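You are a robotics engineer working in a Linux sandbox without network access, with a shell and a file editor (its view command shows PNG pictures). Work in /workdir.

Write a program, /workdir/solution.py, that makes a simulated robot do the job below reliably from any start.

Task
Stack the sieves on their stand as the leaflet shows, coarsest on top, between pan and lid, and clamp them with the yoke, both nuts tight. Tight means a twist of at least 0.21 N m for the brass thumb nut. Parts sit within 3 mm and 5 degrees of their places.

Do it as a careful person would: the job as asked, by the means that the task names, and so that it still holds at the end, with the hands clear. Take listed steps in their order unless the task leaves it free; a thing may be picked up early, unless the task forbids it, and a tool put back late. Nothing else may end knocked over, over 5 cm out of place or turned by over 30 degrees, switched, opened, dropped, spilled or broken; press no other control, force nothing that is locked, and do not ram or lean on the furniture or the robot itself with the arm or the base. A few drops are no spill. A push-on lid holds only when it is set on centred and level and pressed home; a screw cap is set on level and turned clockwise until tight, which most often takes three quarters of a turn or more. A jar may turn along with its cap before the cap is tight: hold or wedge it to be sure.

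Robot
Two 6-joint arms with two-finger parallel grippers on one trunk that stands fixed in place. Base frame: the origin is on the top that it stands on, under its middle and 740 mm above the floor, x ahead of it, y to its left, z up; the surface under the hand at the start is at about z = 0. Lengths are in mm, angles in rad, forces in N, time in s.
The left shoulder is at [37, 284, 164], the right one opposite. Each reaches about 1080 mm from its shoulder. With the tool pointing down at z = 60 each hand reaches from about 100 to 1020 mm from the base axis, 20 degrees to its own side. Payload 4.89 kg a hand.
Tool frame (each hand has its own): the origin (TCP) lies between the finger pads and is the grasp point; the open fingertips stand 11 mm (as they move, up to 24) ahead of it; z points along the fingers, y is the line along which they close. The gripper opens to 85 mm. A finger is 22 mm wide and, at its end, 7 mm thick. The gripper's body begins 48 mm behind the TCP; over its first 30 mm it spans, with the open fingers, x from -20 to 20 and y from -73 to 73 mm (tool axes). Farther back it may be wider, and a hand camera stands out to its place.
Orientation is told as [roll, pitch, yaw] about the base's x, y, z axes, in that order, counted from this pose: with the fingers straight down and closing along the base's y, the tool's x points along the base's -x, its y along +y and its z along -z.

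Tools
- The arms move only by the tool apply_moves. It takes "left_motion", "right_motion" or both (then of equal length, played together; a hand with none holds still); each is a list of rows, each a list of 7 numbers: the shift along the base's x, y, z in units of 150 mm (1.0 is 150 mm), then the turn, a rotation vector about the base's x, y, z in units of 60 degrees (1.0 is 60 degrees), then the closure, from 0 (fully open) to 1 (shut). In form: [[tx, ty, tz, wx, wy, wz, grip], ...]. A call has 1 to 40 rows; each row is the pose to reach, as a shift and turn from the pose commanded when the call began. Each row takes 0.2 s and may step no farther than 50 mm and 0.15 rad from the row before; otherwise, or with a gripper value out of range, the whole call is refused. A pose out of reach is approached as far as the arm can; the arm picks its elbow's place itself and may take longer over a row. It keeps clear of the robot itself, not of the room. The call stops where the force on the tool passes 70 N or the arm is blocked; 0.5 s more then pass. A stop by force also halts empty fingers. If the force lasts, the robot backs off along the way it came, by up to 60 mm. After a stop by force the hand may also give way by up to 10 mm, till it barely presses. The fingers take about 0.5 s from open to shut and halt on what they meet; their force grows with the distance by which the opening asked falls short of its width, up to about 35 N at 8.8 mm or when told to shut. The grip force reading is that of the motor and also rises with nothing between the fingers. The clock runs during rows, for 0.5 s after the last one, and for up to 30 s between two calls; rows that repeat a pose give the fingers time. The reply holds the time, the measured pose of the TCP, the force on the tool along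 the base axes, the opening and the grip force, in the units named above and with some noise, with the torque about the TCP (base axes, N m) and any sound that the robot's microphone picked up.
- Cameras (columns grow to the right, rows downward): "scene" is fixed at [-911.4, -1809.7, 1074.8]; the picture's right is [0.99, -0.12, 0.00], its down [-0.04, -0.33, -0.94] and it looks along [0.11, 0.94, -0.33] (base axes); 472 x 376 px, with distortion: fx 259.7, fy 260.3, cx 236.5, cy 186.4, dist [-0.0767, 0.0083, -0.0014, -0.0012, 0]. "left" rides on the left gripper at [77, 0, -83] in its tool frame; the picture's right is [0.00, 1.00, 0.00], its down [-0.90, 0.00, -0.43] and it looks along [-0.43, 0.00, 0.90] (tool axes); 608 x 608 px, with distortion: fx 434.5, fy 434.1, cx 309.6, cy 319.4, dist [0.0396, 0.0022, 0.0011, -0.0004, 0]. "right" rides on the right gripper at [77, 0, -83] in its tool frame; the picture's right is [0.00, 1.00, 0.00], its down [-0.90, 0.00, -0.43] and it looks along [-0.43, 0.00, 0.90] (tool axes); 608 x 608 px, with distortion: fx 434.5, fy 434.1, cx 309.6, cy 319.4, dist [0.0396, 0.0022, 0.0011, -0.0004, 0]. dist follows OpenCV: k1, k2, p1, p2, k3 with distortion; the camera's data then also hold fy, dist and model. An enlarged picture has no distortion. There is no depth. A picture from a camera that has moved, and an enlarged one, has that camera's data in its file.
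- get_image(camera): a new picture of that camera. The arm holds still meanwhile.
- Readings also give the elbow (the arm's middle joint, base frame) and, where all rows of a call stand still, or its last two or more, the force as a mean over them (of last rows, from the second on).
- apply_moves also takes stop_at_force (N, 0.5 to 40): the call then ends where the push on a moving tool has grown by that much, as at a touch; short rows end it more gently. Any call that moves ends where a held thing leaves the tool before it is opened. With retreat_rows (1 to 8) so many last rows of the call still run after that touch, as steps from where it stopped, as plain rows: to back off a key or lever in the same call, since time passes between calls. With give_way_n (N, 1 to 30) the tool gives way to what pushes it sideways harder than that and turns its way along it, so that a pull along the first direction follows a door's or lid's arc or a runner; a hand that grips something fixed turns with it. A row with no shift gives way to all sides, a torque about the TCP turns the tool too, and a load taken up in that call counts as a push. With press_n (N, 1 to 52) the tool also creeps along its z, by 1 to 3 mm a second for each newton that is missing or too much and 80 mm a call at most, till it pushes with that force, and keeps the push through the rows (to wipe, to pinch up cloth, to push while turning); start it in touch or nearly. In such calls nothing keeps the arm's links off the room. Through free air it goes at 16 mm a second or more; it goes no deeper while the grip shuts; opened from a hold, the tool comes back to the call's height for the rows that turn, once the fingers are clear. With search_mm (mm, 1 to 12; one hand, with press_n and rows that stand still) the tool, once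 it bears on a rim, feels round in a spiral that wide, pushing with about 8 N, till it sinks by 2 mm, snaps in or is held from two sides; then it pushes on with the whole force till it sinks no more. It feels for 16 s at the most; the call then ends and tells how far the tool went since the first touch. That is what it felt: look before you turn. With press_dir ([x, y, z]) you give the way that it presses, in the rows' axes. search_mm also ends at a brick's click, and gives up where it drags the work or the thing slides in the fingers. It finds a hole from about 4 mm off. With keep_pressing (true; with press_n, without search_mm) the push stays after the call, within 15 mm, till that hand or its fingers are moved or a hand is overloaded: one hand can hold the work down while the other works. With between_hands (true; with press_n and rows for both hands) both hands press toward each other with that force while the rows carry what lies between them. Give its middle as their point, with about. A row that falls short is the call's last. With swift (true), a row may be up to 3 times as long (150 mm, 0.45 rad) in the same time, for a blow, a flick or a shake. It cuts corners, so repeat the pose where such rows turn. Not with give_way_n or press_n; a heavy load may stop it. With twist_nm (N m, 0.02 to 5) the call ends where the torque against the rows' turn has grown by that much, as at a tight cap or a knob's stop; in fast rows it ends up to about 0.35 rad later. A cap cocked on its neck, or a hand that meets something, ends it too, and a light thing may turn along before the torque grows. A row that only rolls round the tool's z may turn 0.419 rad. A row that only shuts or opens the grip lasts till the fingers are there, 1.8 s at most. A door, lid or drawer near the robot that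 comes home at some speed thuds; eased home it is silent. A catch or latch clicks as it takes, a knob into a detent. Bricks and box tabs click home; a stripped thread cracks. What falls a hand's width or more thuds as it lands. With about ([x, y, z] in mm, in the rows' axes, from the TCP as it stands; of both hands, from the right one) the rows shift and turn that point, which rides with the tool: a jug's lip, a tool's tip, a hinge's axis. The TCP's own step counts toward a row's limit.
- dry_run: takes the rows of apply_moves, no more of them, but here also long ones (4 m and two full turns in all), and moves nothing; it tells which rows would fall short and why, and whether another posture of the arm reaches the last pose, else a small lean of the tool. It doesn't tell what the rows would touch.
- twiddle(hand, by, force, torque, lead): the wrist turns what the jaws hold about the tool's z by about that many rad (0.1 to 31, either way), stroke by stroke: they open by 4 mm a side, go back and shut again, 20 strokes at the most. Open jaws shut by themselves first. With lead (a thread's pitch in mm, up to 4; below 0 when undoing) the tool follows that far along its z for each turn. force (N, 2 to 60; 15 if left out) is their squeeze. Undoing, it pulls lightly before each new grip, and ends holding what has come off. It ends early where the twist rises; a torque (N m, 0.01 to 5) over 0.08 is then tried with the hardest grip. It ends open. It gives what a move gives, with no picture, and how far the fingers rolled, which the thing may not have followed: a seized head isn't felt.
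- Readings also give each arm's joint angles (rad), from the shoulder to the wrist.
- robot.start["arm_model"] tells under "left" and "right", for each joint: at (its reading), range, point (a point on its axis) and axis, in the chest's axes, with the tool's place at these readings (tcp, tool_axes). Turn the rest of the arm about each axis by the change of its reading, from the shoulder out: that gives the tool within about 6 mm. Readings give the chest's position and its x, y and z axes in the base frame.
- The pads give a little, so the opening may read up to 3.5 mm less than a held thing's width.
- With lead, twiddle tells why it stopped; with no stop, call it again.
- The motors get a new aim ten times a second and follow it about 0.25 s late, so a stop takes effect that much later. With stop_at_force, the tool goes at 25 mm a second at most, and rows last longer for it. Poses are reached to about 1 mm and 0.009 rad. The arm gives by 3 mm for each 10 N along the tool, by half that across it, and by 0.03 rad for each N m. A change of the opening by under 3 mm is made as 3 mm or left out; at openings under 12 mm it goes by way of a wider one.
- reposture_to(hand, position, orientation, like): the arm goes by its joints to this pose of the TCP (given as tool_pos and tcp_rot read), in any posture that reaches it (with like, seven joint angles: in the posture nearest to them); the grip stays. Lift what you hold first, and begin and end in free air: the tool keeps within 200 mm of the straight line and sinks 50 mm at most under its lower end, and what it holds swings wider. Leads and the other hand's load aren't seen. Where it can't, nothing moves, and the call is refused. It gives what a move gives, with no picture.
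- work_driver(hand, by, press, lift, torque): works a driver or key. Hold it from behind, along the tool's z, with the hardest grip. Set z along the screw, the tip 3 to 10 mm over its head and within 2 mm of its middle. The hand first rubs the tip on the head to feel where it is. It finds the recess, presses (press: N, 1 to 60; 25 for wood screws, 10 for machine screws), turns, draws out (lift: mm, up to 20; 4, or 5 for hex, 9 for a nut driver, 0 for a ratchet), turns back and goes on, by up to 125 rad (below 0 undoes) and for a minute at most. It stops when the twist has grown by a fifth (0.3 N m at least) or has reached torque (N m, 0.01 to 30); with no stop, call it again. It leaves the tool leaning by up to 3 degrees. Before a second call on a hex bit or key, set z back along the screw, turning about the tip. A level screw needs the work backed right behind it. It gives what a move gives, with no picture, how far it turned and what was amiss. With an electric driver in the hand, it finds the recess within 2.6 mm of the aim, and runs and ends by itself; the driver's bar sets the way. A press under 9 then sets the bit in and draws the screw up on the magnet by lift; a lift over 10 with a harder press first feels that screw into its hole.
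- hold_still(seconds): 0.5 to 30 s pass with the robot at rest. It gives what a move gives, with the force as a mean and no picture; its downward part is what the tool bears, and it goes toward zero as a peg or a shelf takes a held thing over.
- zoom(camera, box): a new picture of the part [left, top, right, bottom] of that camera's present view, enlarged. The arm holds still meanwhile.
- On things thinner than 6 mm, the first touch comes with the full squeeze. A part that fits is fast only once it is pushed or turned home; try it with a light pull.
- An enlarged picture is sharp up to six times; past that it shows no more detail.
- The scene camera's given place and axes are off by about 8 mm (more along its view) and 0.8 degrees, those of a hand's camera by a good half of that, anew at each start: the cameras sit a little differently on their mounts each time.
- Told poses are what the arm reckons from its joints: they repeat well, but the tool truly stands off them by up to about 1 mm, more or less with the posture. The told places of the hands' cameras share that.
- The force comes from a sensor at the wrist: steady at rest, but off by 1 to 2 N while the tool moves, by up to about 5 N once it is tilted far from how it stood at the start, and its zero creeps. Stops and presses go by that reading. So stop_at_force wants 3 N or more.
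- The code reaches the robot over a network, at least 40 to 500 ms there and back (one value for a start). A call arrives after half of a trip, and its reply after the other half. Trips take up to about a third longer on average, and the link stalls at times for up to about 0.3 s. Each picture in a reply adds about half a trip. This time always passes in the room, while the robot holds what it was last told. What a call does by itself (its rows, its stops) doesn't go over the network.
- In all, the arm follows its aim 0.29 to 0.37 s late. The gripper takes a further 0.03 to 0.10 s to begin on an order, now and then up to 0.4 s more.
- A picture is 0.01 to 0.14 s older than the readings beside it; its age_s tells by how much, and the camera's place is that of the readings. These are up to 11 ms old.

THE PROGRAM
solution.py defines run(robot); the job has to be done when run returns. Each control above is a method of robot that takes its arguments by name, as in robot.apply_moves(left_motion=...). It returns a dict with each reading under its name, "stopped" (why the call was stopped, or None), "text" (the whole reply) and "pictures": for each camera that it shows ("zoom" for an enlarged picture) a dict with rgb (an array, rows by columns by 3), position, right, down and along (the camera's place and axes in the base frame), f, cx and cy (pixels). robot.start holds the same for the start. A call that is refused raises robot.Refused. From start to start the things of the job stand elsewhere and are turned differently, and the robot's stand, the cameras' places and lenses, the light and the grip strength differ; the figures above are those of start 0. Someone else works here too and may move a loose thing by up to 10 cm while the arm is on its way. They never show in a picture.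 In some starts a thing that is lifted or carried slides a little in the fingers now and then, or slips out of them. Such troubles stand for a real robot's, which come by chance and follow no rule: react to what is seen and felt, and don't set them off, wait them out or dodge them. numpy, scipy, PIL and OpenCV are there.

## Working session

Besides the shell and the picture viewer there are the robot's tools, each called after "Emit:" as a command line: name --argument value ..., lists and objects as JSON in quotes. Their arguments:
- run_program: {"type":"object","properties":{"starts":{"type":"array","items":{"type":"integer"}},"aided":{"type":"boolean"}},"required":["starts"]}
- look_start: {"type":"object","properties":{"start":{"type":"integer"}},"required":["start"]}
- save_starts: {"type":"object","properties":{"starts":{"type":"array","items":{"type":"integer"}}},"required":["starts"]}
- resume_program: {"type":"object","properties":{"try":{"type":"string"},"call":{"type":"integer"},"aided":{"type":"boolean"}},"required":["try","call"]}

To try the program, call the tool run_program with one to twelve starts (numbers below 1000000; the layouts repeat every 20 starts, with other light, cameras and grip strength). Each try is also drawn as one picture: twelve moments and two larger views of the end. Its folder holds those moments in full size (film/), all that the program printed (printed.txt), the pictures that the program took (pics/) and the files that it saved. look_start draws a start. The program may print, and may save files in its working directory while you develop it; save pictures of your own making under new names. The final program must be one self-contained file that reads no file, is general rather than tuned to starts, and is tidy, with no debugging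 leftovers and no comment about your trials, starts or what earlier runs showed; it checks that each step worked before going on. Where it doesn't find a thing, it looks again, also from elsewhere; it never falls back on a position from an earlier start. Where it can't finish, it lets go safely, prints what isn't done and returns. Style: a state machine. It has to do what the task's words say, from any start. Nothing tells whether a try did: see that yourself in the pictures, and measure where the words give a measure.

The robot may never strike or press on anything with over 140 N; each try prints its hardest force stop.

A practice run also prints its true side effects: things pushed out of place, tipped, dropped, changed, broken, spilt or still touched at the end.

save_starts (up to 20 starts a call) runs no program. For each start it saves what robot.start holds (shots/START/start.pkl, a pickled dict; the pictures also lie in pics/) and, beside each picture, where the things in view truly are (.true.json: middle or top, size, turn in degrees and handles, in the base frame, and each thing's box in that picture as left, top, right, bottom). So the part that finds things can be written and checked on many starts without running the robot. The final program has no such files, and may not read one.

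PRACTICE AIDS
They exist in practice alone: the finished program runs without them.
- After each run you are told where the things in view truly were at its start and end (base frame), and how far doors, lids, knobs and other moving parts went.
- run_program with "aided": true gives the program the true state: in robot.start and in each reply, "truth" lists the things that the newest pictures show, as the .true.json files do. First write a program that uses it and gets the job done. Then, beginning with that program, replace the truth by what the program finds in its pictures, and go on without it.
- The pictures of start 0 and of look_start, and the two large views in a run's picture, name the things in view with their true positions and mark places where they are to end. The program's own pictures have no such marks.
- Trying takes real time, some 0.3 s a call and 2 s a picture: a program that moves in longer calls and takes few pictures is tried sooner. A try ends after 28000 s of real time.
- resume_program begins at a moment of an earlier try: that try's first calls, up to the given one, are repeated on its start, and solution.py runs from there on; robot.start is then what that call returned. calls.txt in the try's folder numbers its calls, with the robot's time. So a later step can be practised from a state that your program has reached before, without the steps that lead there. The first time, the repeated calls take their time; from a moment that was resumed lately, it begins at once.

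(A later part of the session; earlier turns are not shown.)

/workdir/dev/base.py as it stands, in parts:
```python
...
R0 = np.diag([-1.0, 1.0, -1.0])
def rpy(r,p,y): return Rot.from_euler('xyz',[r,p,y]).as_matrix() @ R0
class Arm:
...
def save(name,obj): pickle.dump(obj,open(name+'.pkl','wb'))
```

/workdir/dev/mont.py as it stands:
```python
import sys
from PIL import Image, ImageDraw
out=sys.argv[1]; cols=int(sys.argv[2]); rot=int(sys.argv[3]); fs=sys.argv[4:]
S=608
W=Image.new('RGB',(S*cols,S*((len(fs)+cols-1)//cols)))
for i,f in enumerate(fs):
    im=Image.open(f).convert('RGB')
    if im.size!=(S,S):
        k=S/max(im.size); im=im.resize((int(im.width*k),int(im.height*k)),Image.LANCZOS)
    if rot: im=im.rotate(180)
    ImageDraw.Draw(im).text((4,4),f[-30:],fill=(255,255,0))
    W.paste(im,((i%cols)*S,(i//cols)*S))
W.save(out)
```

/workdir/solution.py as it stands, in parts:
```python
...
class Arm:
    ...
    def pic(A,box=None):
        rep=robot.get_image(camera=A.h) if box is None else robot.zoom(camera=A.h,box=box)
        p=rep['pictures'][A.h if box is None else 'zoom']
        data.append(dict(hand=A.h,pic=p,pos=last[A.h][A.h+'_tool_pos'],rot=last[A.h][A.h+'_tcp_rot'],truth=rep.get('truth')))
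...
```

```bash
cd /workdir; cut -c1-170 runs/004_start0/printed.txt | head -16; ls runs/004_start0 runs/004_start0/pics | grep -v json | tr '\n' ' '; P=runs/004_start0/pics; python3 dev/mont.py pics/m1.png 4 0 $(ls $P/*.png | tail -7)
```

```text
left go [521.  207.7 380. ] -> [520.6, 207.5, 379.8] [0.0, 0.0, 0.0] F [0.2, -0.2, -0.5] T [0.01, 0.03, -0.01] w 85.1 0.0 None []
right go [ 631.6 -239.9  380. ] -> [631.8, -240.0, 380.3] [0.002, 0.0, 0.0] F [0.2, 0.2, -0.3] T [-0.03, 0.03, 0.02] w 85.1 0.1 None []
left go [400. 330. 380.] -> [400.1, 330.1, 380.5] [-0.002, -0.002, 0.0] F [0.0, -0.2, -0.2] T [0.04, 0.02, -0.01] w 85.1 0.0 None []
right go [330. -40. 300.] -> [329.6, -40.4, 300.1] [0.0, 0.002, 0.0] F [0.3, 0.0, 0.0] T [0.0, 0.05, 0.02] w 85.1 0.0 None []
right go [330. -40. 300.] -> [329.7, -40.5, 300.1] [0.0, 0.002, 0.0] F [0.3, 0.1, -0.2] T [0.0, 0.05, 0.0] w 85.1 0.0 None []
right go [305. -10. 300.] -> [305.0, -10.2, 300.2] [-0.002, 0.002, 1.571] F [0.2, 0.0, 0.3] T [0.0, 0.03, 0.02] w 85.1 0.0 None []
right go [305. -10. 300.] -> [305.0, -10.2, 300.3] [-0.002, 0.002, 1.569] F [0.3, -0.2, 0.2] T [0.04, 0.03, 0.02] w 85.1 0.0 None []
right go [305. -70. 300.] -> [304.6, -70.5, 300.5] [0.004, -0.002, 0.0] F [0.3, 0.6, 0.0] T [-0.08, 0.07, 0.01] w 85.1 0.1 None []
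right go [305. -70. 300.] -> [304.7, -70.6, 300.2] [0.002, 0.002, -1.571] F [0.3, 0.3, 0.2] T [-0.04, 0.06, 0.0] w 85.1 0.1 None []
right go [305. -40. 260.] -> [304.8, -40.4, 259.8] [0.002, 0.002, -1.571] F [0.1, -0.2, 0.0] T [0.02, 0.01, 0.03] w 85.1 0.0 None []
right go [305. -40. 260.] -> [304.8, -40.6, 260.0] [0.002, 0.002, -1.571] F [0.0, -0.2, 0.1] T [0.02, 0.0, 0.03] w 85.1 0.2 None []
right go [290. -40. 280.] -> [294.8, -41.3, 275.3] [-0.003, 0.0, -2.351] F [0.0, 0.4, 0.2] T [-0.05, 0.0, -0.01] w 85.1 0.1 None []
right go [290. -40. 280.] -> [294.7, -41.3, 275.2] [-0.003, 0.0, -2.349] F [0.0, 0.0, 0.0] T [0.0, 0.01, -0.01] w 85.1 0.0 None []
right go [305. -40. 260.] -> [309.6, -41.5, 255.5] [-0.005, -0.003, 0.267] F [-0.1, 0.7, -0.2] T [-0.11, 0.0, 0.0] w 85.1 0.0 None []
right go [305. -40. 260.] -> [309.5, -41.5, 255.5] [-0.005, -0.002, 0.265] F [-0.1, 0.4, -0.3] T [-0.07, 0.0, 0.01] w 85.1 0.1 None []
right go [305. -40. 260.] -> [309.6, -41.4, 255.3] [-0.004, 0.0, 1.838] F [-0.2, 0.4, 0.1] T [-0.05, -0.02, 0.01] w 85.1 0.1 None []
runs/004_start0: calls.txt data.pkl film film.png pics printed.txt solution.py  runs/004_start0/pics: 000_left.png 000_right.png 000_scene.png 007_right.png 011_right.png 015_right.png 018_right.png 022_right.png 026_right.png 029_right.png 032_right.png 034_right.png 036_right.png 039_right.png 041_right.png 043_right.png 046_right.png 048_right.png 052_left.png 054_left.png 057_left.png 058_right.png 060_left.png 062_left.png 063_right.png 
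```

View /workdir/pics/m1.png

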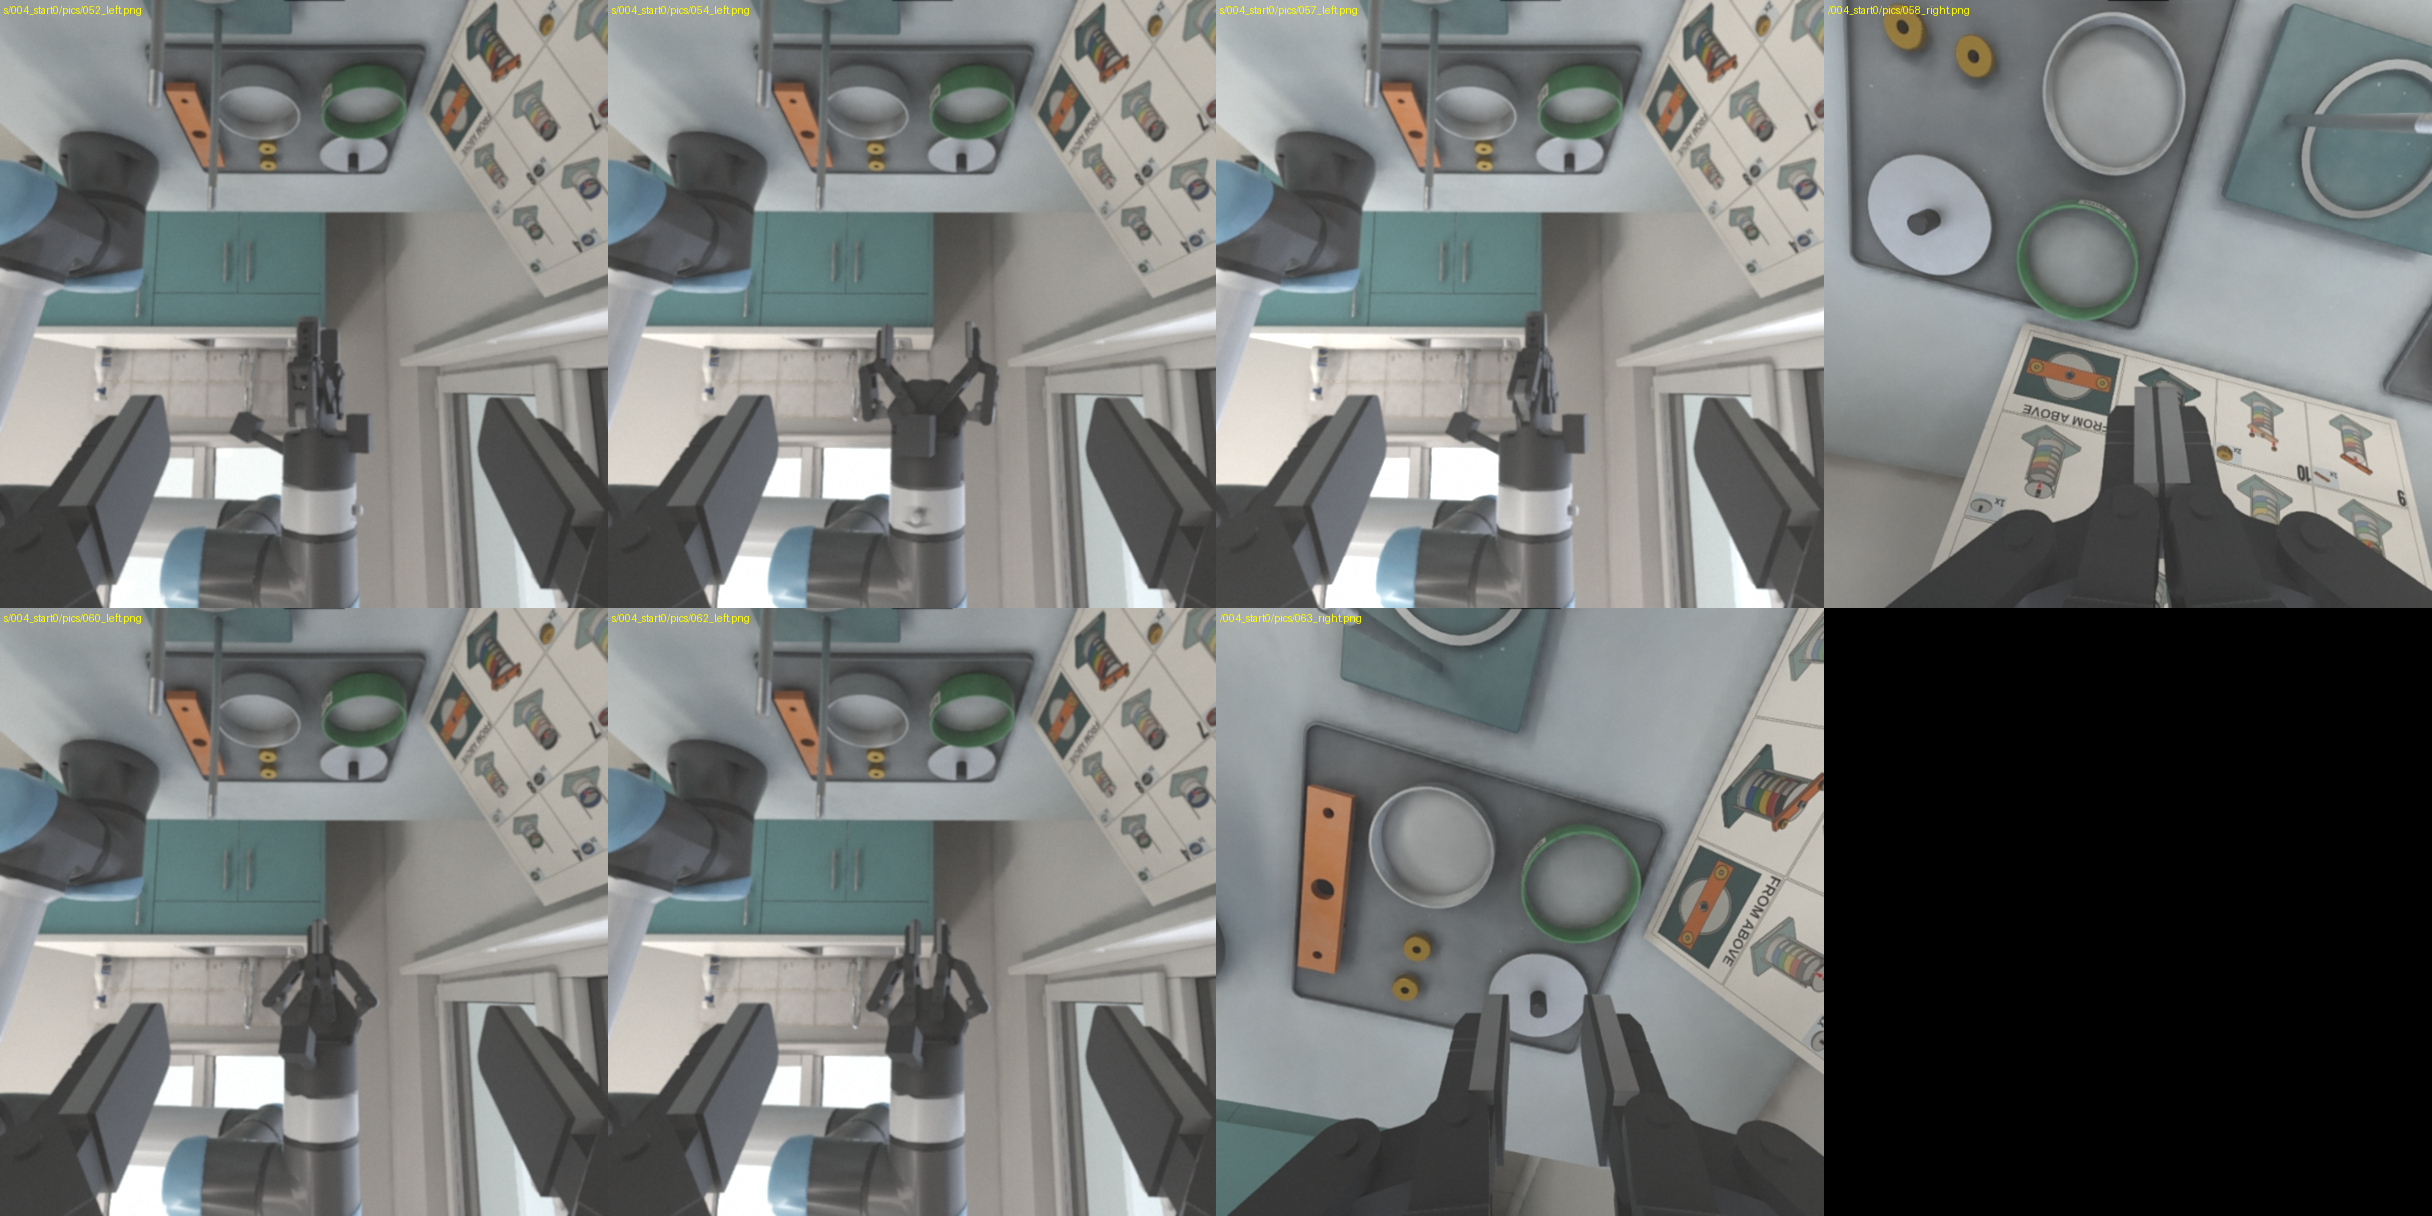

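```bash
cd /workdir; P=runs/004_start0/pics; python3 dev/mont.py pics/m1.png 3 0 $P/011_right.png $P/018_right.png $P/026_right.png $P/041_right.png $P/043_right.png $P/048_right.png
```

```text
(no output)
```

View /workdir/pics/m1.png

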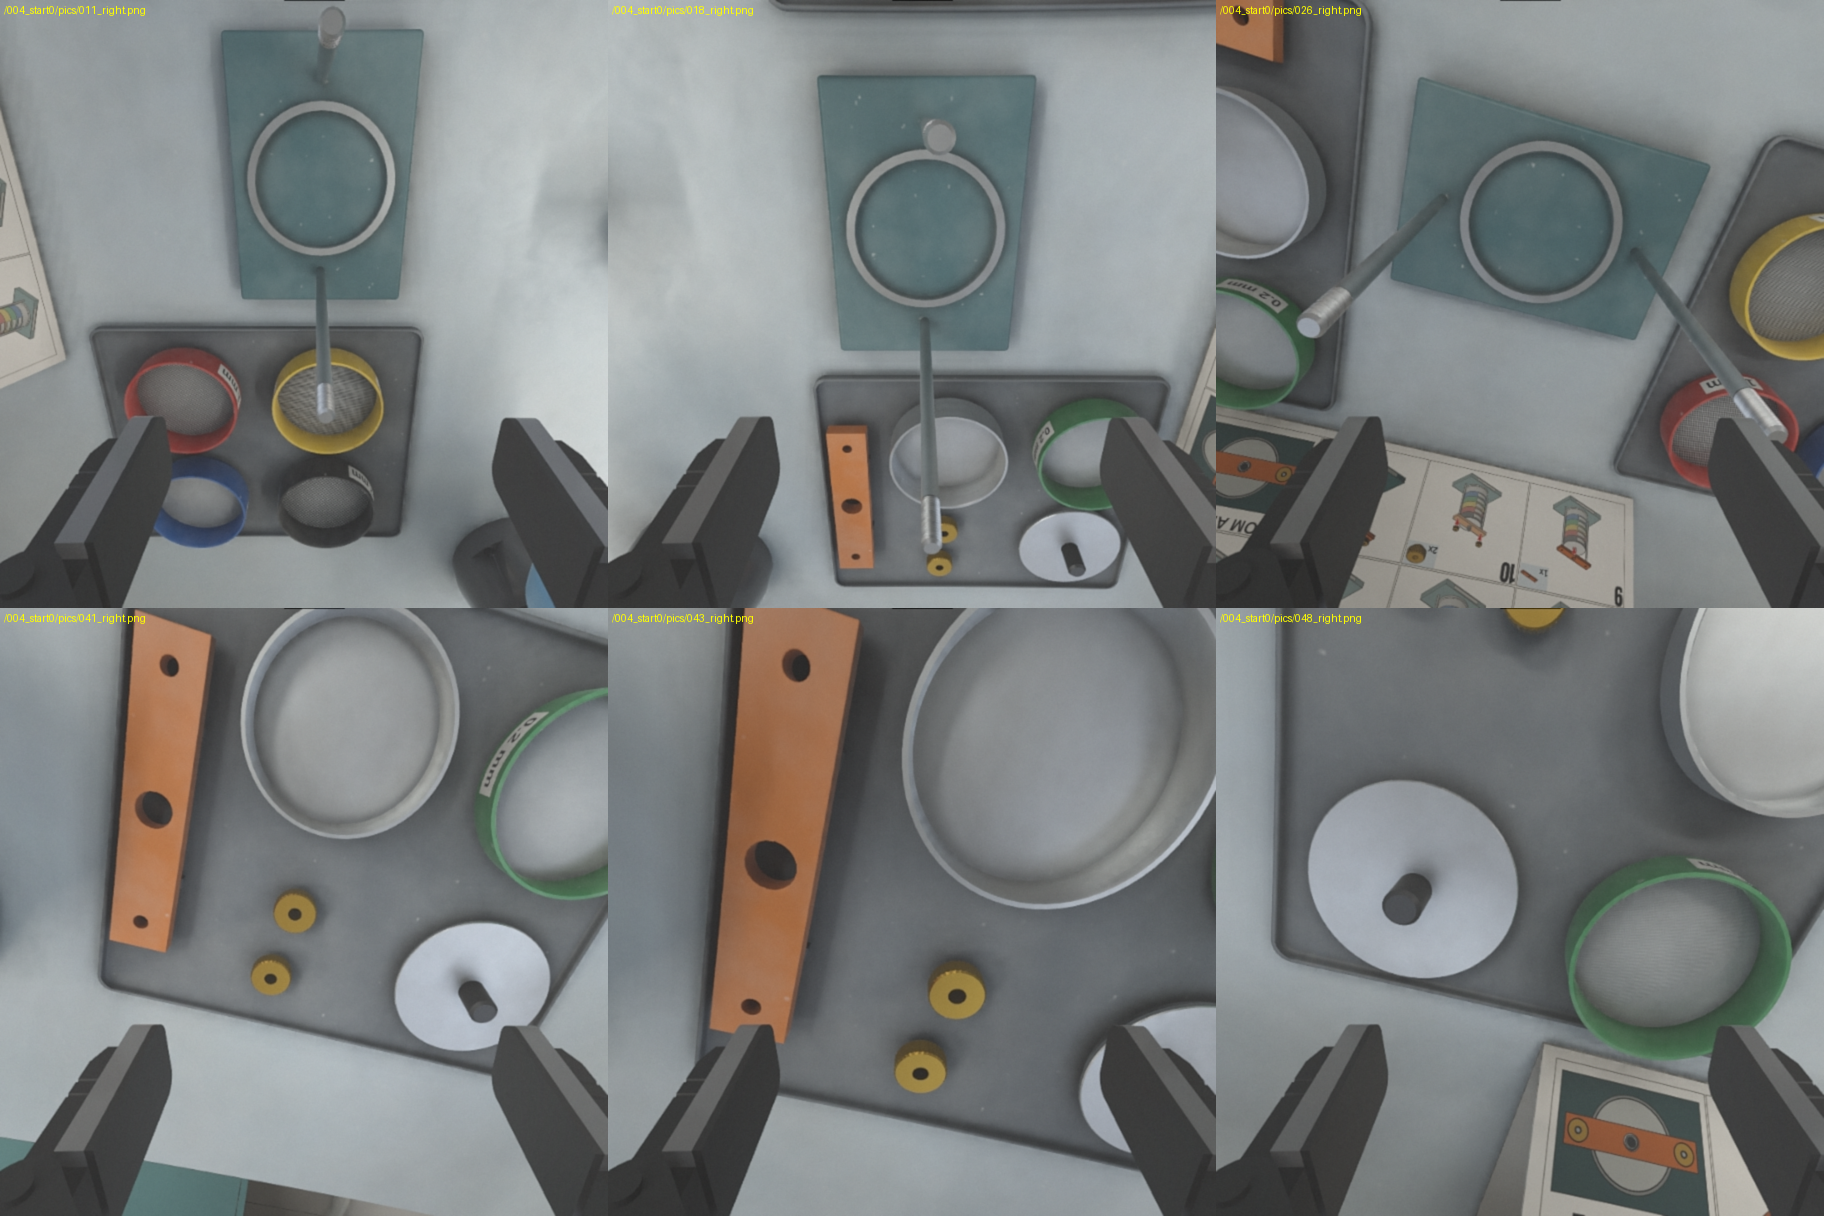

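```bash
cd /workdir; cat > dev/v0.py <<'EOF'
import numpy as np, cv2, pickle
from scipy.spatial.transform import Rotation as Rot
from scipy.optimize import least_squares
from scipy.ndimage import map_coordinates, gaussian_filter1d
class View:
    def __init__(s,pic):
        s.rgb=pic['rgb']; s.img=cv2.GaussianBlur(pic['rgb'].astype(np.float32),(0,0),0.7)
        R=np.array([pic['right'],pic['down'],pic['along']],float).T
        U,_,Vt=np.linalg.svd(R); s.R0=U@Vt; s.p0=np.array(pic['position'],float)
        s.f=pic['f']; s.fy=pic.get('fy',pic['f']); s.cx=pic['cx']; s.cy=pic['cy']; s.d=np.array(pic.get('dist',[0]*5),float)
        s.set(np.zeros(6))
    def set(s,e):
        s.R=s.R0@Rot.from_rotvec(e[3:6]).as_matrix(); s.p=s.p0+s.R0@e[:3]
        s.k=1+(e[6] if len(e)>6 else 0)
    def proj(s,P):
        c=(np.asarray(P,float)-s.p)@s.R; x=c[...,0]/c[...,2]; y=c[...,1]/c[...,2]; r=x*x+y*y
        k1,k2,p1,p2,k3=s.d; a=1+r*(k1+r*(k2+r*k3))
        return np.stack([s.k*s.f*(x*a+2*p1*x*y+p2*(r+2*x*x))+s.cx, s.k*s.fy*(y*a+p1*(r+2*y*y)+2*p2*x*y)+s.cy],-1)
    def ray(s,uv):
        K=np.array([[s.f*s.k,0,s.cx],[0,s.fy*s.k,s.cy],[0,0,1]])
        n=cv2.undistortPoints(np.asarray(uv,float).reshape(-1,1,2),K,s.d).reshape(-1,2)
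        return np.c_[n,np.ones(len(n))]@s.R.T
    def back(s,uv,z):
        r=s.ray(uv); return s.p+r*((z-s.p[2])/r[:,2])[:,None]
    def samp(s,uv):
        sh=uv.shape[:-1]; u=uv.reshape(-1,2).astype(np.float32)
        return np.stack([map_coordinates(s.img[...,c],[u[:,1],u[:,0]],order=1,cval=np.nan) for c in range(3)],-1).reshape(*sh,3)
    def rect(s,c,z,half,res):
        g=np.arange(-half,half,res); X,Y=np.meshgrid(-g,-g,indexing='ij')
        uv=s.proj(np.stack([c[0]+X,c[1]+Y,np.full_like(X,z)],-1)).astype(np.float32)
        return cv2.remap(s.rgb,uv[...,0],uv[...,1],cv2.INTER_CUBIC)
EOF
cat > dev/sift.py <<'EOF'
import sys; sys.path.insert(0,'dev')
from v0 import *
data=[d for d in pickle.load(open('runs/004_start0/data.pkl','rb')) if d['hand']=='right']
V=[View(d['pic']) for d in data]
# nut and yoke holes as dark blobs
feats={'n1':(327,-357,20),'n2':(323,-408,20)}
obs=[]
for i,v in enumerate(V):
    for k,(n,P) in enumerate(feats.items()):
        im=v.rect(P,P[2],30,0.25).astype(float)
        m=((im[...,0]-im[...,2])>45).astype(np.uint8)
        cs,h=cv2.findContours(m,cv2.RETR_CCOMP,cv2.CHAIN_APPROX_NONE)
        for c,hh in zip(cs,h[0] if h is not None else []):
            a=cv2.contourArea(c)/16
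            if hh[3]>=0 and 25<a<90:
                M=cv2.moments(c); x=P[0]+30-M['m01']/M['m00']*.25; y=P[1]+30-M['m10']/M['m00']*.25
                print(i,n,round(x,2),round(y,2),round(np.sqrt(a/np.pi),2), np.round(v.p)); obs.append((i,k,v.proj([x,y,P[2]])))
def res(x):
    for v in V: v.set(x[:6])
    return np.concatenate([V[i].proj(x[6+3*k:9+3*k])-uv for i,k,uv in obs]+[x[:3]/20,x[3:6]/0.03])
r=least_squares(res,np.r_[np.zeros(6),np.array(list(feats.values())).ravel()],x_scale='jac',loss='soft_l1',f_scale=.5)
print(np.round(r.x,4)); print(np.round(r.fun,2))
EOF
python3 dev/sift.py
```

```text
2 n1 333.3 -367.75 3.94 [304.   6. 384.]
2 n2 329.27 -420.05 3.75 [304.   6. 384.]
3 n2 329.11 -421.95 3.89 [304.  36. 344.]
4 n1 328.22 -372.58 3.95 [348.  13. 359.]
7 n1 328.29 -349.41 4.3 [ 259. -322.  380.]
7 n2 324.13 -401.02 4.27 [ 259. -322.  380.]
8 n1 328.27 -350.46 4.28 [ 260. -322.  279.]
8 n2 324.04 -402.35 4.22 [ 260. -322.  279.]
9 n1 318.93 -355.9 4.32 [ 354. -376.  279.]
9 n2 314.84 -407.8 4.34 [ 354. -376.  279.]
10 n1 328.1 -350.53 4.37 [ 260. -322.  279.]
10 n2 323.86 -402.33 4.3 [ 260. -322.  279.]
11 n1 333.51 -359.72 4.28 [ 314. -248.  279.]
11 n2 329.42 -411.92 4.19 [ 314. -248.  279.]
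12 n1 334.02 -360.69 4.39 [ 284. -248.  199.]
12 n2 329.9 -413.45 4.36 [ 284. -248.  199.]
13 n1 329.34 -350.79 4.21 [ 230. -342.  199.]
13 n2 324.93 -403.21 4.23 [ 230. -342.  199.]
15 n1 327.5 -350.42 4.23 [ 330. -222.  409.]
15 n2 323.44 -401.73 4.2 [ 330. -222.  409.]
16 n1 333.17 -361.08 4.05 [ 384. -127.  409.]
16 n2 329.09 -413.05 4.08 [ 384. -127.  409.]
[-5.116300e+00 -9.029000e-01  5.040000e-01  6.900000e-03 -4.200000e-03
 -3.600000e-03  3.263561e+02 -3.567873e+02  2.387120e+01  3.223981e+02
 -4.077979e+02  2.382070e+01]
[ 0.14 -0.17  0.07 -0.1   0.06 -0.11  0.1   0.1  -0.34 -0.03 -0.35 -0.04
 -0.1  -0.23 -0.05 -0.2   0.12  0.3   0.13  0.18 -0.03  0.09 -0.11  0.12
 -0.03 -0.02 -0.06 -0.    0.25 -0.23  0.21 -0.09 -0.21  0.02 -0.1   0.1
  0.24 -0.01  0.26 -0.01 -0.12  0.17 -0.13  0.09 -0.26 -0.05  0.03  0.23
 -0.14 -0.12]
```

```bash
cd /workdir; cat >> dev/v0.py <<'EOF'
def finger_mask(v):
    return None
def edges(v,P,T,search,minmag=2.0):
    """P pts, T tangents -> idx, uv, normals"""
    uv=v.proj(P); t=v.proj(P+T*0.5)-uv; t/=np.linalg.norm(t,axis=1)[:,None]; n=np.stack([t[:,1],-t[:,0]],1)
    s=np.arange(-search-1,search+1.01,0.25)
    prof=sum(v.samp(uv[:,None]+n[:,None]*s[None,:,None]+t[:,None]*o) for o in(-1,0,1))/3
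    g=np.linalg.norm(np.gradient(prof,0.25,axis=1),axis=2); g=gaussian_filter1d(g,1.5,axis=1)
    ok=np.isfinite(g).all(1); g=np.nan_to_num(g)
    pk=(g[:,1:-1]>=g[:,:-2])&(g[:,1:-1]>g[:,2:])
    sc=np.where(pk,g[:,1:-1]*np.exp(-0.5*(s[1:-1]/search)**2),0); j=sc.argmax(1)+1; i=np.arange(len(P))
    a,b,c=g[i,j-1],g[i,j],g[i,j+1]; off=s[j]+0.25*0.5*(a-c)/np.minimum(a-2*b+c,-1e-9)
    ok&=(sc.max(1)>minmag)
    return ok,uv+n*off[:,None],n
def circ(c,r,a): return np.stack([c[0]+r*np.cos(a),c[1]+r*np.sin(a),c[2]+0*a],1),np.stack([-np.sin(a),np.cos(a),0*a],1)
EOF
cat > dev/geo.py <<'EOF'
import sys; sys.path.insert(0,'dev')
from v0 import *
data=[d for d in pickle.load(open('runs/004_start0/data.pkl','rb')) if d['hand']=='right']
V=[View(d['pic']) for d in data]
e=np.array([-5.1,-0.9+3.9*-0.43,0.5+3.9*0.9,.0069,-.0042,-.0036])
for v in V: v.set(e)
# name: centre xyz, r, side ('all','far','near')
C={'n1h':[326.4,-356.8,20,4.2,'all'],'n2h':[322.4,-407.8,20,4.2,'all'],'n1':[326.4,-356.8,20,13.7,'far'],'n2':[322.4,-407.8,20,13.7,'far'],
 'yc':[233.5,-315,23,10,'all'],'y1':[233.5,-315+72,23,5,'all'],'y2':[233.5,-315-72,23,5,'all'],
 'ringo':[304.5,-40,20,57,'all'],'ringi':[304.5,-40,20,51,'near'],
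 'pano':[326.5,-247,39,53,'far'],'pani':[326.5,-247,39,50.5,'near'],'gro':[460.5,-247,39,53,'far'],'gri':[460.5,-247,39,50.5,'near'],
 'lid':[460.5,-383,12,53,'far'],'knob':[460.5,-383,41,8,'far']}
names=list(C); x=np.r_[e,np.array([C[n][:4] for n in names],float).ravel()]
a=np.linspace(0,2*np.pi,90,endpoint=False)
def fm(uv): return (uv[:,1]<385)|((abs(uv[:,0]-325)<140))
for it,search in enumerate([6,4,2.5,2,1.5]):
    obs=[]
    for i,v in enumerate(V[:15]):
        v.set(x[:6])
        for k,n in enumerate(names):
            q=x[6+4*k:10+4*k]; P,T=circ(q,q[3],a)
            if np.linalg.norm(q[:3]-v.p)>430 or ((q[:3]-v.p)@v.R)[2]<50: continue
            ok,uv,nn=edges(v,P,T,search); ok&=fm(uv)
            out=((P-v.p)[:,0]*np.cos(a)+(P-v.p)[:,1]*np.sin(a))/(v.p[2]-q[2])
            if C[n][4]=='far': ok&=out>0.03
            if C[n][4]=='near': ok&=out<-0.1
            if ok.sum()>10: obs.append((i,k,a[ok],uv[ok],nn[ok]))
    def res(x,split=False):
        for v in V: v.set(x[:6])
        r=[((V[i].proj(circ(x[6+4*k:9+4*k],x[9+4*k],aa)[0])-uv)*nn).sum(1) for i,k,aa,uv,nn in obs]
        if split: return r
        return np.concatenate(r+[[(x[8]-20)*10,(x[12]-20)*10]])
    r=least_squares(res,x,x_scale='jac',loss='cauchy',f_scale=.4); x=r.x
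print(np.round(x[:6],4)); rs=res(x,True)
for k,n in enumerate(names):
    rr=np.concatenate([q for q,o in zip(rs,obs) if o[1]==k]); print(n,np.round(x[6+4*k:10+4*k],2),len(rr),np.round(np.median(abs(rr)),2))
np.save('dev/e0r.npy',x[:6])
EOF
python3 dev/geo.py
```

```text
[-5.0211e+00 -2.5095e+00  4.2123e+00  7.3000e-03 -4.7000e-03 -3.3000e-03]
n1h [ 326.36 -356.76   20.02    4.18] 630 0.1
n2h [ 322.4  -407.74   19.92    4.19] 630 0.12
n1 [ 326.37 -356.75   20.22   12.95] 329 0.13
n2 [ 322.45 -407.75   19.9    12.99] 326 0.1
yc [ 233.36 -314.84   23.19   10.3 ] 630 0.19
y1 [ 233.28 -242.98   23.31    4.55] 900 0.2
y2 [ 233.33 -386.86   22.36    4.57] 512 0.14
ringo [304.03 -40.3   29.3   56.93] 710 0.14Traceback (most recent call last):
  File "/workdir/dev/geo.py", line 36, in <module>
    rr=np.concatenate([q for q,o in zip(rs,obs) if o[1]==k]); print(n,np.round(x[6+4*k:10+4*k],2),len(rr),np.round(np.median(abs(rr)),2))
ValueError: need at least one array to concatenate
```

```bash
cd /workdir; sed -i "s/'ringo':\[304.5,-40,20,57,'all'\],'ringi':\[304.5,-40,20,51,'near'\]/'ringo':[304,-40,28,57,'all'],'ringi':[304,-40,28,51,'all']/; s/'lid':\[460.5,-383,12,53/'lid':[460.5,-383,12,53/" dev/geo.py; python3 dev/geo.py; python3 - <<'EOF'
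import sys; sys.path.insert(0,'dev')
from v0 import *
data=[d for d in pickle.load(open('runs/004_start0/data.pkl','rb')) if d['hand']=='right']
V=[View(d['pic']) for d in data]; e=np.load('dev/e0r.npy')
ims=[]
for v in V: v.set(e)
for i in (0,1,3,5):
    ims.append(V[i].rect((304,-40),28,110,0.4))
cv2.imwrite('pics/m1.png',np.hstack(ims)[...,::-1])
EOF
```

```text
[-5.0383e+00 -2.5111e+00  4.2319e+00  7.3000e-03 -4.6000e-03 -3.3000e-03]
n1h [ 326.35 -356.76   20.02    4.18] 630 0.1
n2h [ 322.39 -407.73   19.92    4.19] 630 0.12
n1 [ 326.37 -356.74   20.22   12.95] 329 0.13
n2 [ 322.45 -407.74   19.9    12.99] 326 0.1
yc [ 233.37 -314.83   23.18   10.3 ] 630 0.2
y1 [ 233.29 -242.97   23.28    4.55] 900 0.2
y2 [ 233.34 -386.85   22.37    4.57] 512 0.13
ringo [304.03 -40.3   29.3   56.93] 710 0.13
ringi [304.07 -40.34  28.68  50.93] 716 0.12
pano [ 326.23 -246.89   39.31   53.02] 536 0.15
pani [ 326.86 -245.9    38.23   51.54] 298 0.35
gro [ 460.25 -246.68   39.01   53.08] 231 0.18
gri [ 460.61 -246.58   36.29   49.88] 240 0.48
lid [ 460.25 -382.64   15.     52.57] 235 0.11
knob [ 460.08 -382.7    39.23    8.9 ] 130 0.1
```

View /workdir/pics/m1.png

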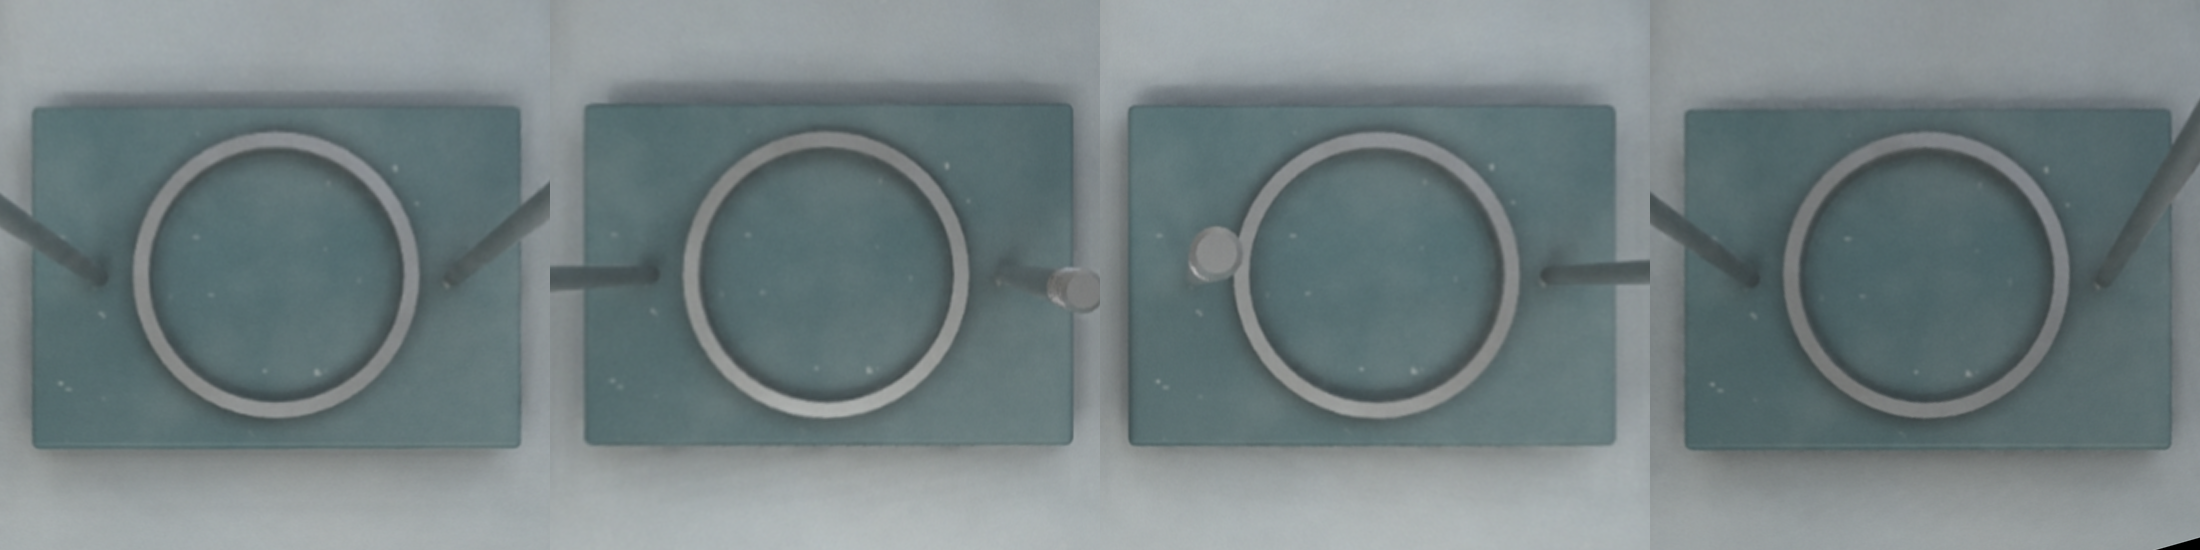

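```bash
cd /workdir; cat dev/base.py > solution.py; cat >> solution.py <<'EOF'
D=np.radians
def run(robot):
    L=Arm(robot,'left'); R=Arm(robot,'right')
    data=[]
    def pic(A,box=None):
        rep=robot.get_image(camera=A.h) if box is None else robot.zoom(camera=A.h,box=box)
        p=rep['pictures'][A.h if box is None else 'zoom']
        data.append(dict(hand=A.h,pic=p,pos=last[A.h][A.h+'_tool_pos'],rot=last[A.h][A.h+'_tcp_rot'],truth=rep.get('truth')))
        print('   truth',[(t['name'],t['centre'],t['yaw'],t['tilt'],t['foot_top_z']) for t in rep['truth'] if t['name'] in('receiver pan','green sieve')])
        return rep
    last={}
    def go(A,*a,**k):
        last[A.h]=A.go(*a,**k); 
        t=[l for l in last[A.h]['text'].split('\n') if not l.startswith(('left','right','chest','clock'))]
        if t: print('   TEXT',t)
        return last[A.h]
    go(L,[L.p[0],L.p[1],380]); go(R,[R.p[0],R.p[1],380])
    go(L,[400,330,380])
    go(L,[400,190,250],rpy(-D(50),0,0)@Rot.from_euler('z',D(90)).as_matrix())
    go(L,[400,140,170])
    S=np.array([304.05,-40.3])
    for name,c,zt in [('pan',[326.3,-246.9],55),('green',[460.25,-246.7],82)]:
        go(R,[c[0]-51.5,c[1],300],rpy(0,0,D(90)),g=0.76)
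        go(R,[c[0]-51.5,c[1],80],hold=1); pic(R)
        go(R,[c[0]-51.5,c[1],45],step=15,hold=1)
        go(R,g=1,hold=2); pic(R)
        go(R,[c[0]-51.5,c[1],70],step=10,hold=2); pic(R)
        go(R,[c[0]-51.5,c[1],290],hold=2)
        go(R,[S[0]-51.5,S[1],290],hold=2)
        go(R,[S[0]-51.5,S[1],zt+6+40],hold=2); pic(R); pic(L); pic(L,[150,50,450,350])
        go(R,[S[0]-51.5,S[1],zt+6+14],hold=2); pic(R)
        r=go(R,[S[0]-51.5,S[1],zt+6-8],step=2,stop_at_force=5)
        go(R,hold=3)
        for k in range(4):
            r=go(R,R.p+[0,0,-1.0],hold=3)
        pic(L,[150,50,450,350])
        go(R,g=0.76,hold=2)
        go(R,[S[0]-51.5,S[1],zt+6+60],hold=2); pic(R); pic(L,[150,50,450,350])
        go(R,[S[0]-51.5,S[1],300],hold=2)
    save('data',data)
EOF
```

```text
(no output)
```

Emit:
run_program --starts '[0]' --aided true

```text
start 0: the program ran to its end; ended at 72 s after 61 calls; force stops 0; side effects: none; picture: runs/005_start0/film.png
truly, at the start (base frame, mm): sieve stand middle [305.0, -40.0, 112.0], turned -90.0 degrees; receiver pan middle [327.0, -247.0, 22.0], turned -90.0 degrees; blue sieve middle [437.0, 303.0, 22.0], turned -120.0 degrees; green sieve middle [461.0, -247.0, 22.0], turned -103.0 degrees; yellow sieve middle [297.0, 167.0, 22.0], turned -86.0 degrees; red sieve middle [437.0, 167.0, 22.0], turned -69.0 degrees; black sieve middle [297.0, 303.0, 22.0], turned -52.0 degrees; sieve lid middle [461.0, -383.0, 23.0], turned -90.0 degrees; clamp yoke middle [234.0, -315.0, 17.0], turned -90.0 degrees; sieve stack leaflet middle [647.0, -81.0, 133.0], turned -91.0 degrees; sieve tray middle [365.0, 235.0, 5.0], turned -90.0 degrees; sieve clamp tray middle [365.0, -315.0, 6.0], turned -90.0 degrees
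truly, at the end (base frame, mm): sieve stand middle [305.0, -40.0, 112.0], turned -90.0 degrees; receiver pan middle [305.0, -40.0, 41.0], turned -90.0 degrees; blue sieve middle [437.0, 303.0, 22.0], turned -120.0 degrees; green sieve middle [304.0, -41.0, 68.0], turned -104.0 degrees; yellow sieve middle [297.0, 167.0, 22.0], turned -86.0 degrees; red sieve middle [437.0, 167.0, 22.0], turned -69.0 degrees; black sieve middle [297.0, 303.0, 22.0], turned -52.0 degrees; sieve lid middle [461.0, -383.0, 23.0], turned -90.0 degrees; clamp yoke middle [234.0, -315.0, 17.0], turned -90.0 degrees; brass thumb nut middle [327.0, -357.0, 12.0], turned 90.0 degrees; brass thumb nut middle [323.0, -408.0, 12.0], turned 80.0 degrees; sieve tray middle [365.0, 235.0, 5.0], turned -90.0 degrees; sieve stack leaflet middle [647.0, -81.0, 133.0], turned -91.0 degrees; sieve clamp tray middle [365.0, -315.0, 6.0], turned -90.0 degrees
truly, parts that move: card tray right outer wall turns from 90 (shut) to 0 (open) degrees: 0 at the start, 0 to 0 on the way, 0 at the end; card tray right back ear turns from 90 (shut) to 0 (open) degrees: 0 at the start, 0 to 0 on the way, 0 at the end; card tray right inner wall turns from 90 (shut) to 0 (open) degrees: 0 at the start, 0 to 0 on the way, 0 at the end
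)]
   truth [('receiver pan', [304.0, -40.0, 41.0], -90.0, 0, [23.0, 58.0]), ('green sieve', [304.0, -41.0, 104.0], -104.0, 0, [86.0, 122.0])]
   truth [('receiver pan', [304.0, -40.0, 41.0], -90.0, 0, [23.0, 58.0]), ('green sieve', [304.0, -41.0, 104.0], -104.0, 0, [86.0, 122.0])]
right go [252.6 -40.3 102. ] -> [252.5, -40.0, 102.6] [0.002, 0.002, 1.566] F [0.2, 0.1, -1.0] T [-0.03, 0.08, 0.01] w 4.2 31.3 None []
   truth [('receiver pan', [304.0, -40.0, 41.0], -90.0, 0, [23.0, 58.0]), ('green sieve', [304.0, -41.0, 79.0], -104.0, 0, [61.0, 97.0])]
right go [252.6 -40.3  80. ] -> [252.6, -39.8, 91.1] [0.0, 0.002, 1.566] F [0.0, 0.2, 1.3] T [-0.02, 0.04, 0.03] w 4.2 31.2 stopped in row 8 (right hand): the force on the tool changed by as much as was asked; the commanded pose now lies on the row's line, as far along as the tool got []
   TEXT ["stopped in row 8 (right hand): the force on the tool changed by as much as was asked; the commanded pose now lies on the row's line, as far along as the tool got"]
right go [252.6 -39.8  91.1] -> [252.6, -39.8, 91.1] [0.0, 0.002, 1.568] F [0.1, 0.1, 0.8] T [-0.06, 0.06, 0.03] w 4.2 31.3 None []
right go [252.6 -39.8  90.1] -> [252.5, -40.0, 91.1] [0.0, 0.002, 1.568] F [-0.3, 3.0, 2.8] T [-0.08, 0.05, 0.05] w 4.2 31.3 None []
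right go [252.6 -39.8  89.1] -> [252.6, -40.0, 91.1] [0.0, 0.002, 1.568] F [-0.7, -0.3, 5.9] T [-0.07, 0.08, 0.05] w 4.2 31.2 None []
right go [252.6 -39.8  88.1] -> [252.6, -39.9, 91.1] [0.0, 0.002, 1.568] F [-1.2, -0.9, 8.6] T [-0.1, 0.1, 0.05] w 4.2 31.1 None []
right go [252.6 -39.8  87.1] -> [252.6, -39.9, 91.1] [0.0, 0.002, 1.568] F [-2.0, -1.4, 11.7] T [-0.14, 0.09, 0.05] w 4.2 31.7 None []
   truth [('receiver pan', [305.0, -40.0, 41.0], -90.0, 0, [23.0, 58.0]), ('green sieve', [304.0, -41.0, 68.0], -104.0, 0, [50.0, 85.0])]
right go [252.6 -39.8  87.1] -> [252.6, -39.9, 91.1] [0.0, 0.002, 1.568] F [-0.1, 0.5, 0.4] T [-0.09, -0.01, 0.02] w 20.1 0.1 None []
right go [252.6 -40.3 148. ] -> [252.4, -41.3, 147.9] [0.0, 0.002, 1.568] F [0.5, 0.3, -0.1] T [-0.04, 0.08, 0.0] w 20.1 0.0 None []
   truth [('receiver pan', [305.0, -40.0, 41.0], -90.0, 0, [23.0, 58.0]), ('green sieve', [304.0, -41.0, 68.0], -104.0, 0, [50.0, 85.0])]
   truth [('receiver pan', [305.0, -40.0, 41.0], -90.0, 0, [23.0, 58.0]), ('green sieve', [304.0, -41.0, 68.0], -104.0, 0, [50.0, 85.0])]
right go [252.6 -40.3 300. ] -> [252.1, -40.9, 300.2] [0.0, 0.002, 1.568] F [0.3, 0.5, 0.0] T [-0.09, 0.05, 0.02] w 20.1 0.1 None []
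```

```bash
cd /workdir; cut -c1-190 runs/005_start0/printed.txt | sed -n 5,34p | grep -v TEXT; P=runs/005_start0/pics; ls $P | grep png | tr '\n' ' '; python3 dev/mont.py pics/m1.png 3 1 $(ls $P/*zoom.png)
```

```text
left go [400. 140. 170.] -> [400.1, 140.1, 170.5] [-0.005, -0.875, -1.569] F [2.2, -0.3, 1.7] T [0.33, 0.17, -0.19] w 85.1 0.1 None []
right go [ 274.8 -246.9  300. ] -> [274.6, -247.3, 300.3] [-0.005, -0.002, 1.567] F [-0.1, -0.3, 0.5] T [0.05, -0.01, 0.02] w 20.1 0.0 None []
right go [ 274.8 -246.9   80. ] -> [273.9, -247.1, 80.3] [-0.002, -0.002, 1.574] F [0.7, -0.5, 0.4] T [0.07, 0.11, 0.02] w 20.1 0.0 None []
   truth [('receiver pan', [327.0, -247.0, 22.0], -90.0, 0, [4.0, 39.0]), ('green sieve', [461.0, -247.0, 22.0], -103.0, 0, [4.0, 39.0])]
right go [ 274.8 -246.9   45. ] -> [274.7, -246.8, 44.9] [-0.004, -0.002, 1.574] F [0.2, -0.3, 0.2] T [0.04, 0.02, 0.03] w 20.1 0.0 None []
right go [ 274.8 -246.9   45. ] -> [274.7, -246.8, 44.9] [-0.002, -0.002, 1.574] F [-0.4, 0.0, 1.3] T [0.01, 0.12, 0.01] w 4.2 31.5 None []
   truth [('receiver pan', [326.0, -247.0, 22.0], -90.0, 0, [4.0, 39.0]), ('green sieve', [461.0, -247.0, 22.0], -103.0, 0, [4.0, 39.0])]
right go [ 274.8 -246.9   70. ] -> [274.4, -246.9, 69.9] [0.0, -0.002, 1.574] F [0.2, 0.1, -1.3] T [-0.02, 0.09, 0.0] w 4.2 31.6 None []
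   truth [('receiver pan', [326.0, -247.0, 46.0], -90.0, 0, [29.0, 64.0]), ('green sieve', [461.0, -247.0, 22.0], -103.0, 0, [4.0, 39.0])]
right go [ 274.8 -246.9  290. ] -> [274.4, -247.1, 290.4] [0.0, -0.002, 1.574] F [-0.6, 0.5, -1.4] T [-0.06, -0.02, 0.0] w 4.2 32.1 None []
right go [252.6 -40.3 290. ] -> [252.3, -40.8, 289.3] [0.0, -0.002, 1.574] F [-0.1, 0.0, -1.0] T [-0.01, 0.05, 0.0] w 4.2 32.3 None []
right go [252.6 -40.3 101. ] -> [252.9, -40.9, 101.3] [0.0, -0.002, 1.574] F [0.0, 0.1, -1.2] T [-0.02, 0.09, 0.02] w 4.2 31.6 None []
   truth [('receiver pan', [305.0, -41.0, 77.0], -90.0, 0, [60.0, 95.0]), ('green sieve', [461.0, -247.0, 22.0], -103.0, 0, [4.0, 39.0])]
   truth [('receiver pan', [305.0, -41.0, 78.0], -90.0, 0, [60.0, 95.0]), ('green sieve', [461.0, -247.0, 22.0], -103.0, 0, [4.0, 39.0])]
   truth [('receiver pan', [305.0, -41.0, 78.0], -90.0, 0, [60.0, 95.0]), ('green sieve', [461.0, -247.0, 22.0], -103.0, 0, [4.0, 39.0])]
right go [252.6 -40.3  75. ] -> [251.9, -40.3, 75.0] [0.0, -0.002, 1.574] F [-0.1, 0.3, -1.4] T [-0.03, 0.05, 0.01] w 4.2 31.3 None []
   truth [('receiver pan', [304.0, -40.0, 51.0], -90.0, 0, [34.0, 69.0]), ('green sieve', [461.0, -247.0, 22.0], -103.0, 0, [4.0, 39.0])]
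right go [252.6 -40.3  53. ] -> [252.6, -40.5, 63.9] [-0.002, -0.002, 1.574] F [0.5, 0.3, 0.1] T [-0.06, 0.11, 0.0] w 4.2 32.0 stopped in row 8 (right hand): the force on the tool changed by
right go [252.6 -40.5  63.9] -> [252.6, -40.5, 63.9] [-0.002, -0.002, 1.574] F [0.2, 0.2, 0.4] T [-0.04, 0.06, 0.0] w 4.2 31.4 None []
right go [252.6 -40.5  62.9] -> [252.6, -40.5, 63.9] [-0.002, -0.002, 1.574] F [0.4, 0.2, 0.3] T [-0.05, 0.1, 0.01] w 4.2 31.1 None []
right go [252.6 -40.5  61.9] -> [252.6, -40.5, 63.9] [-0.002, -0.002, 1.574] F [-0.1, -0.5, 3.0] T [-0.03, 0.1, 0.01] w 4.2 31.3 None []
right go [252.6 -40.5  60.9] -> [252.6, -40.5, 63.9] [-0.002, -0.002, 1.574] F [-0.6, -0.8, 6.1] T [-0.1, 0.11, 0.0] w 4.2 31.0 None []
right go [252.6 -40.5  59.9] -> [252.7, -40.5, 63.9] [-0.002, -0.002, 1.574] F [-1.5, -1.5, 8.9] T [-0.08, 0.08, 0.01] w 4.2 32.0 None []
   truth [('receiver pan', [304.0, -40.0, 41.0], -90.0, 0, [23.0, 58.0]), ('green sieve', [461.0, -247.0, 22.0], -103.0, 0, [4.0, 39.0])]
right go [252.6 -40.5  59.9] -> [252.7, -40.5, 63.9] [-0.002, -0.002, 1.574] F [0.2, 0.3, 0.2] T [-0.04, 0.03, 0.01] w 20.1 0.1 None []
right go [252.6 -40.3 121. ] -> [252.2, -40.7, 121.2] [-0.002, -0.002, 1.574] F [0.0, -0.1, 0.0] T [0.02, 0.0, 0.01] w 20.1 0.0 None []
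   truth [('receiver pan', [304.0, -40.0, 41.0], -90.0, 0, [23.0, 58.0]), ('green sieve', [461.0, -247.0, 22.0], -103.0, 0, [4.0, 39.0])]
   truth [('receiver pan', [304.0, -40.0, 41.0], -90.0, 0, [23.0, 58.0]), ('green sieve', [461.0, -247.0, 22.0], -103.0, 0, [4.0, 39.0])]
right go [252.6 -40.3 300. ] -> [252.6, -40.4, 300.1] [-0.002, -0.002, 1.574] F [0.0, 0.3, -0.2] T [-0.04, 0.01, 0.01] w 20.1 0.1 None []
000_left.png 000_right.png 000_scene.png 010_right.png 013_right.png 015_right.png 020_right.png 021_left.png 022_zoom.png 025_right.png 033_zoom.png 037_right.png 038_zoom.png 043_right.png 046_right.png 049_right.png 054_right.png 055_left.png 056_zoom.png 058_right.png 067_zoom.png 070_right.png 071_zoom.png 
```

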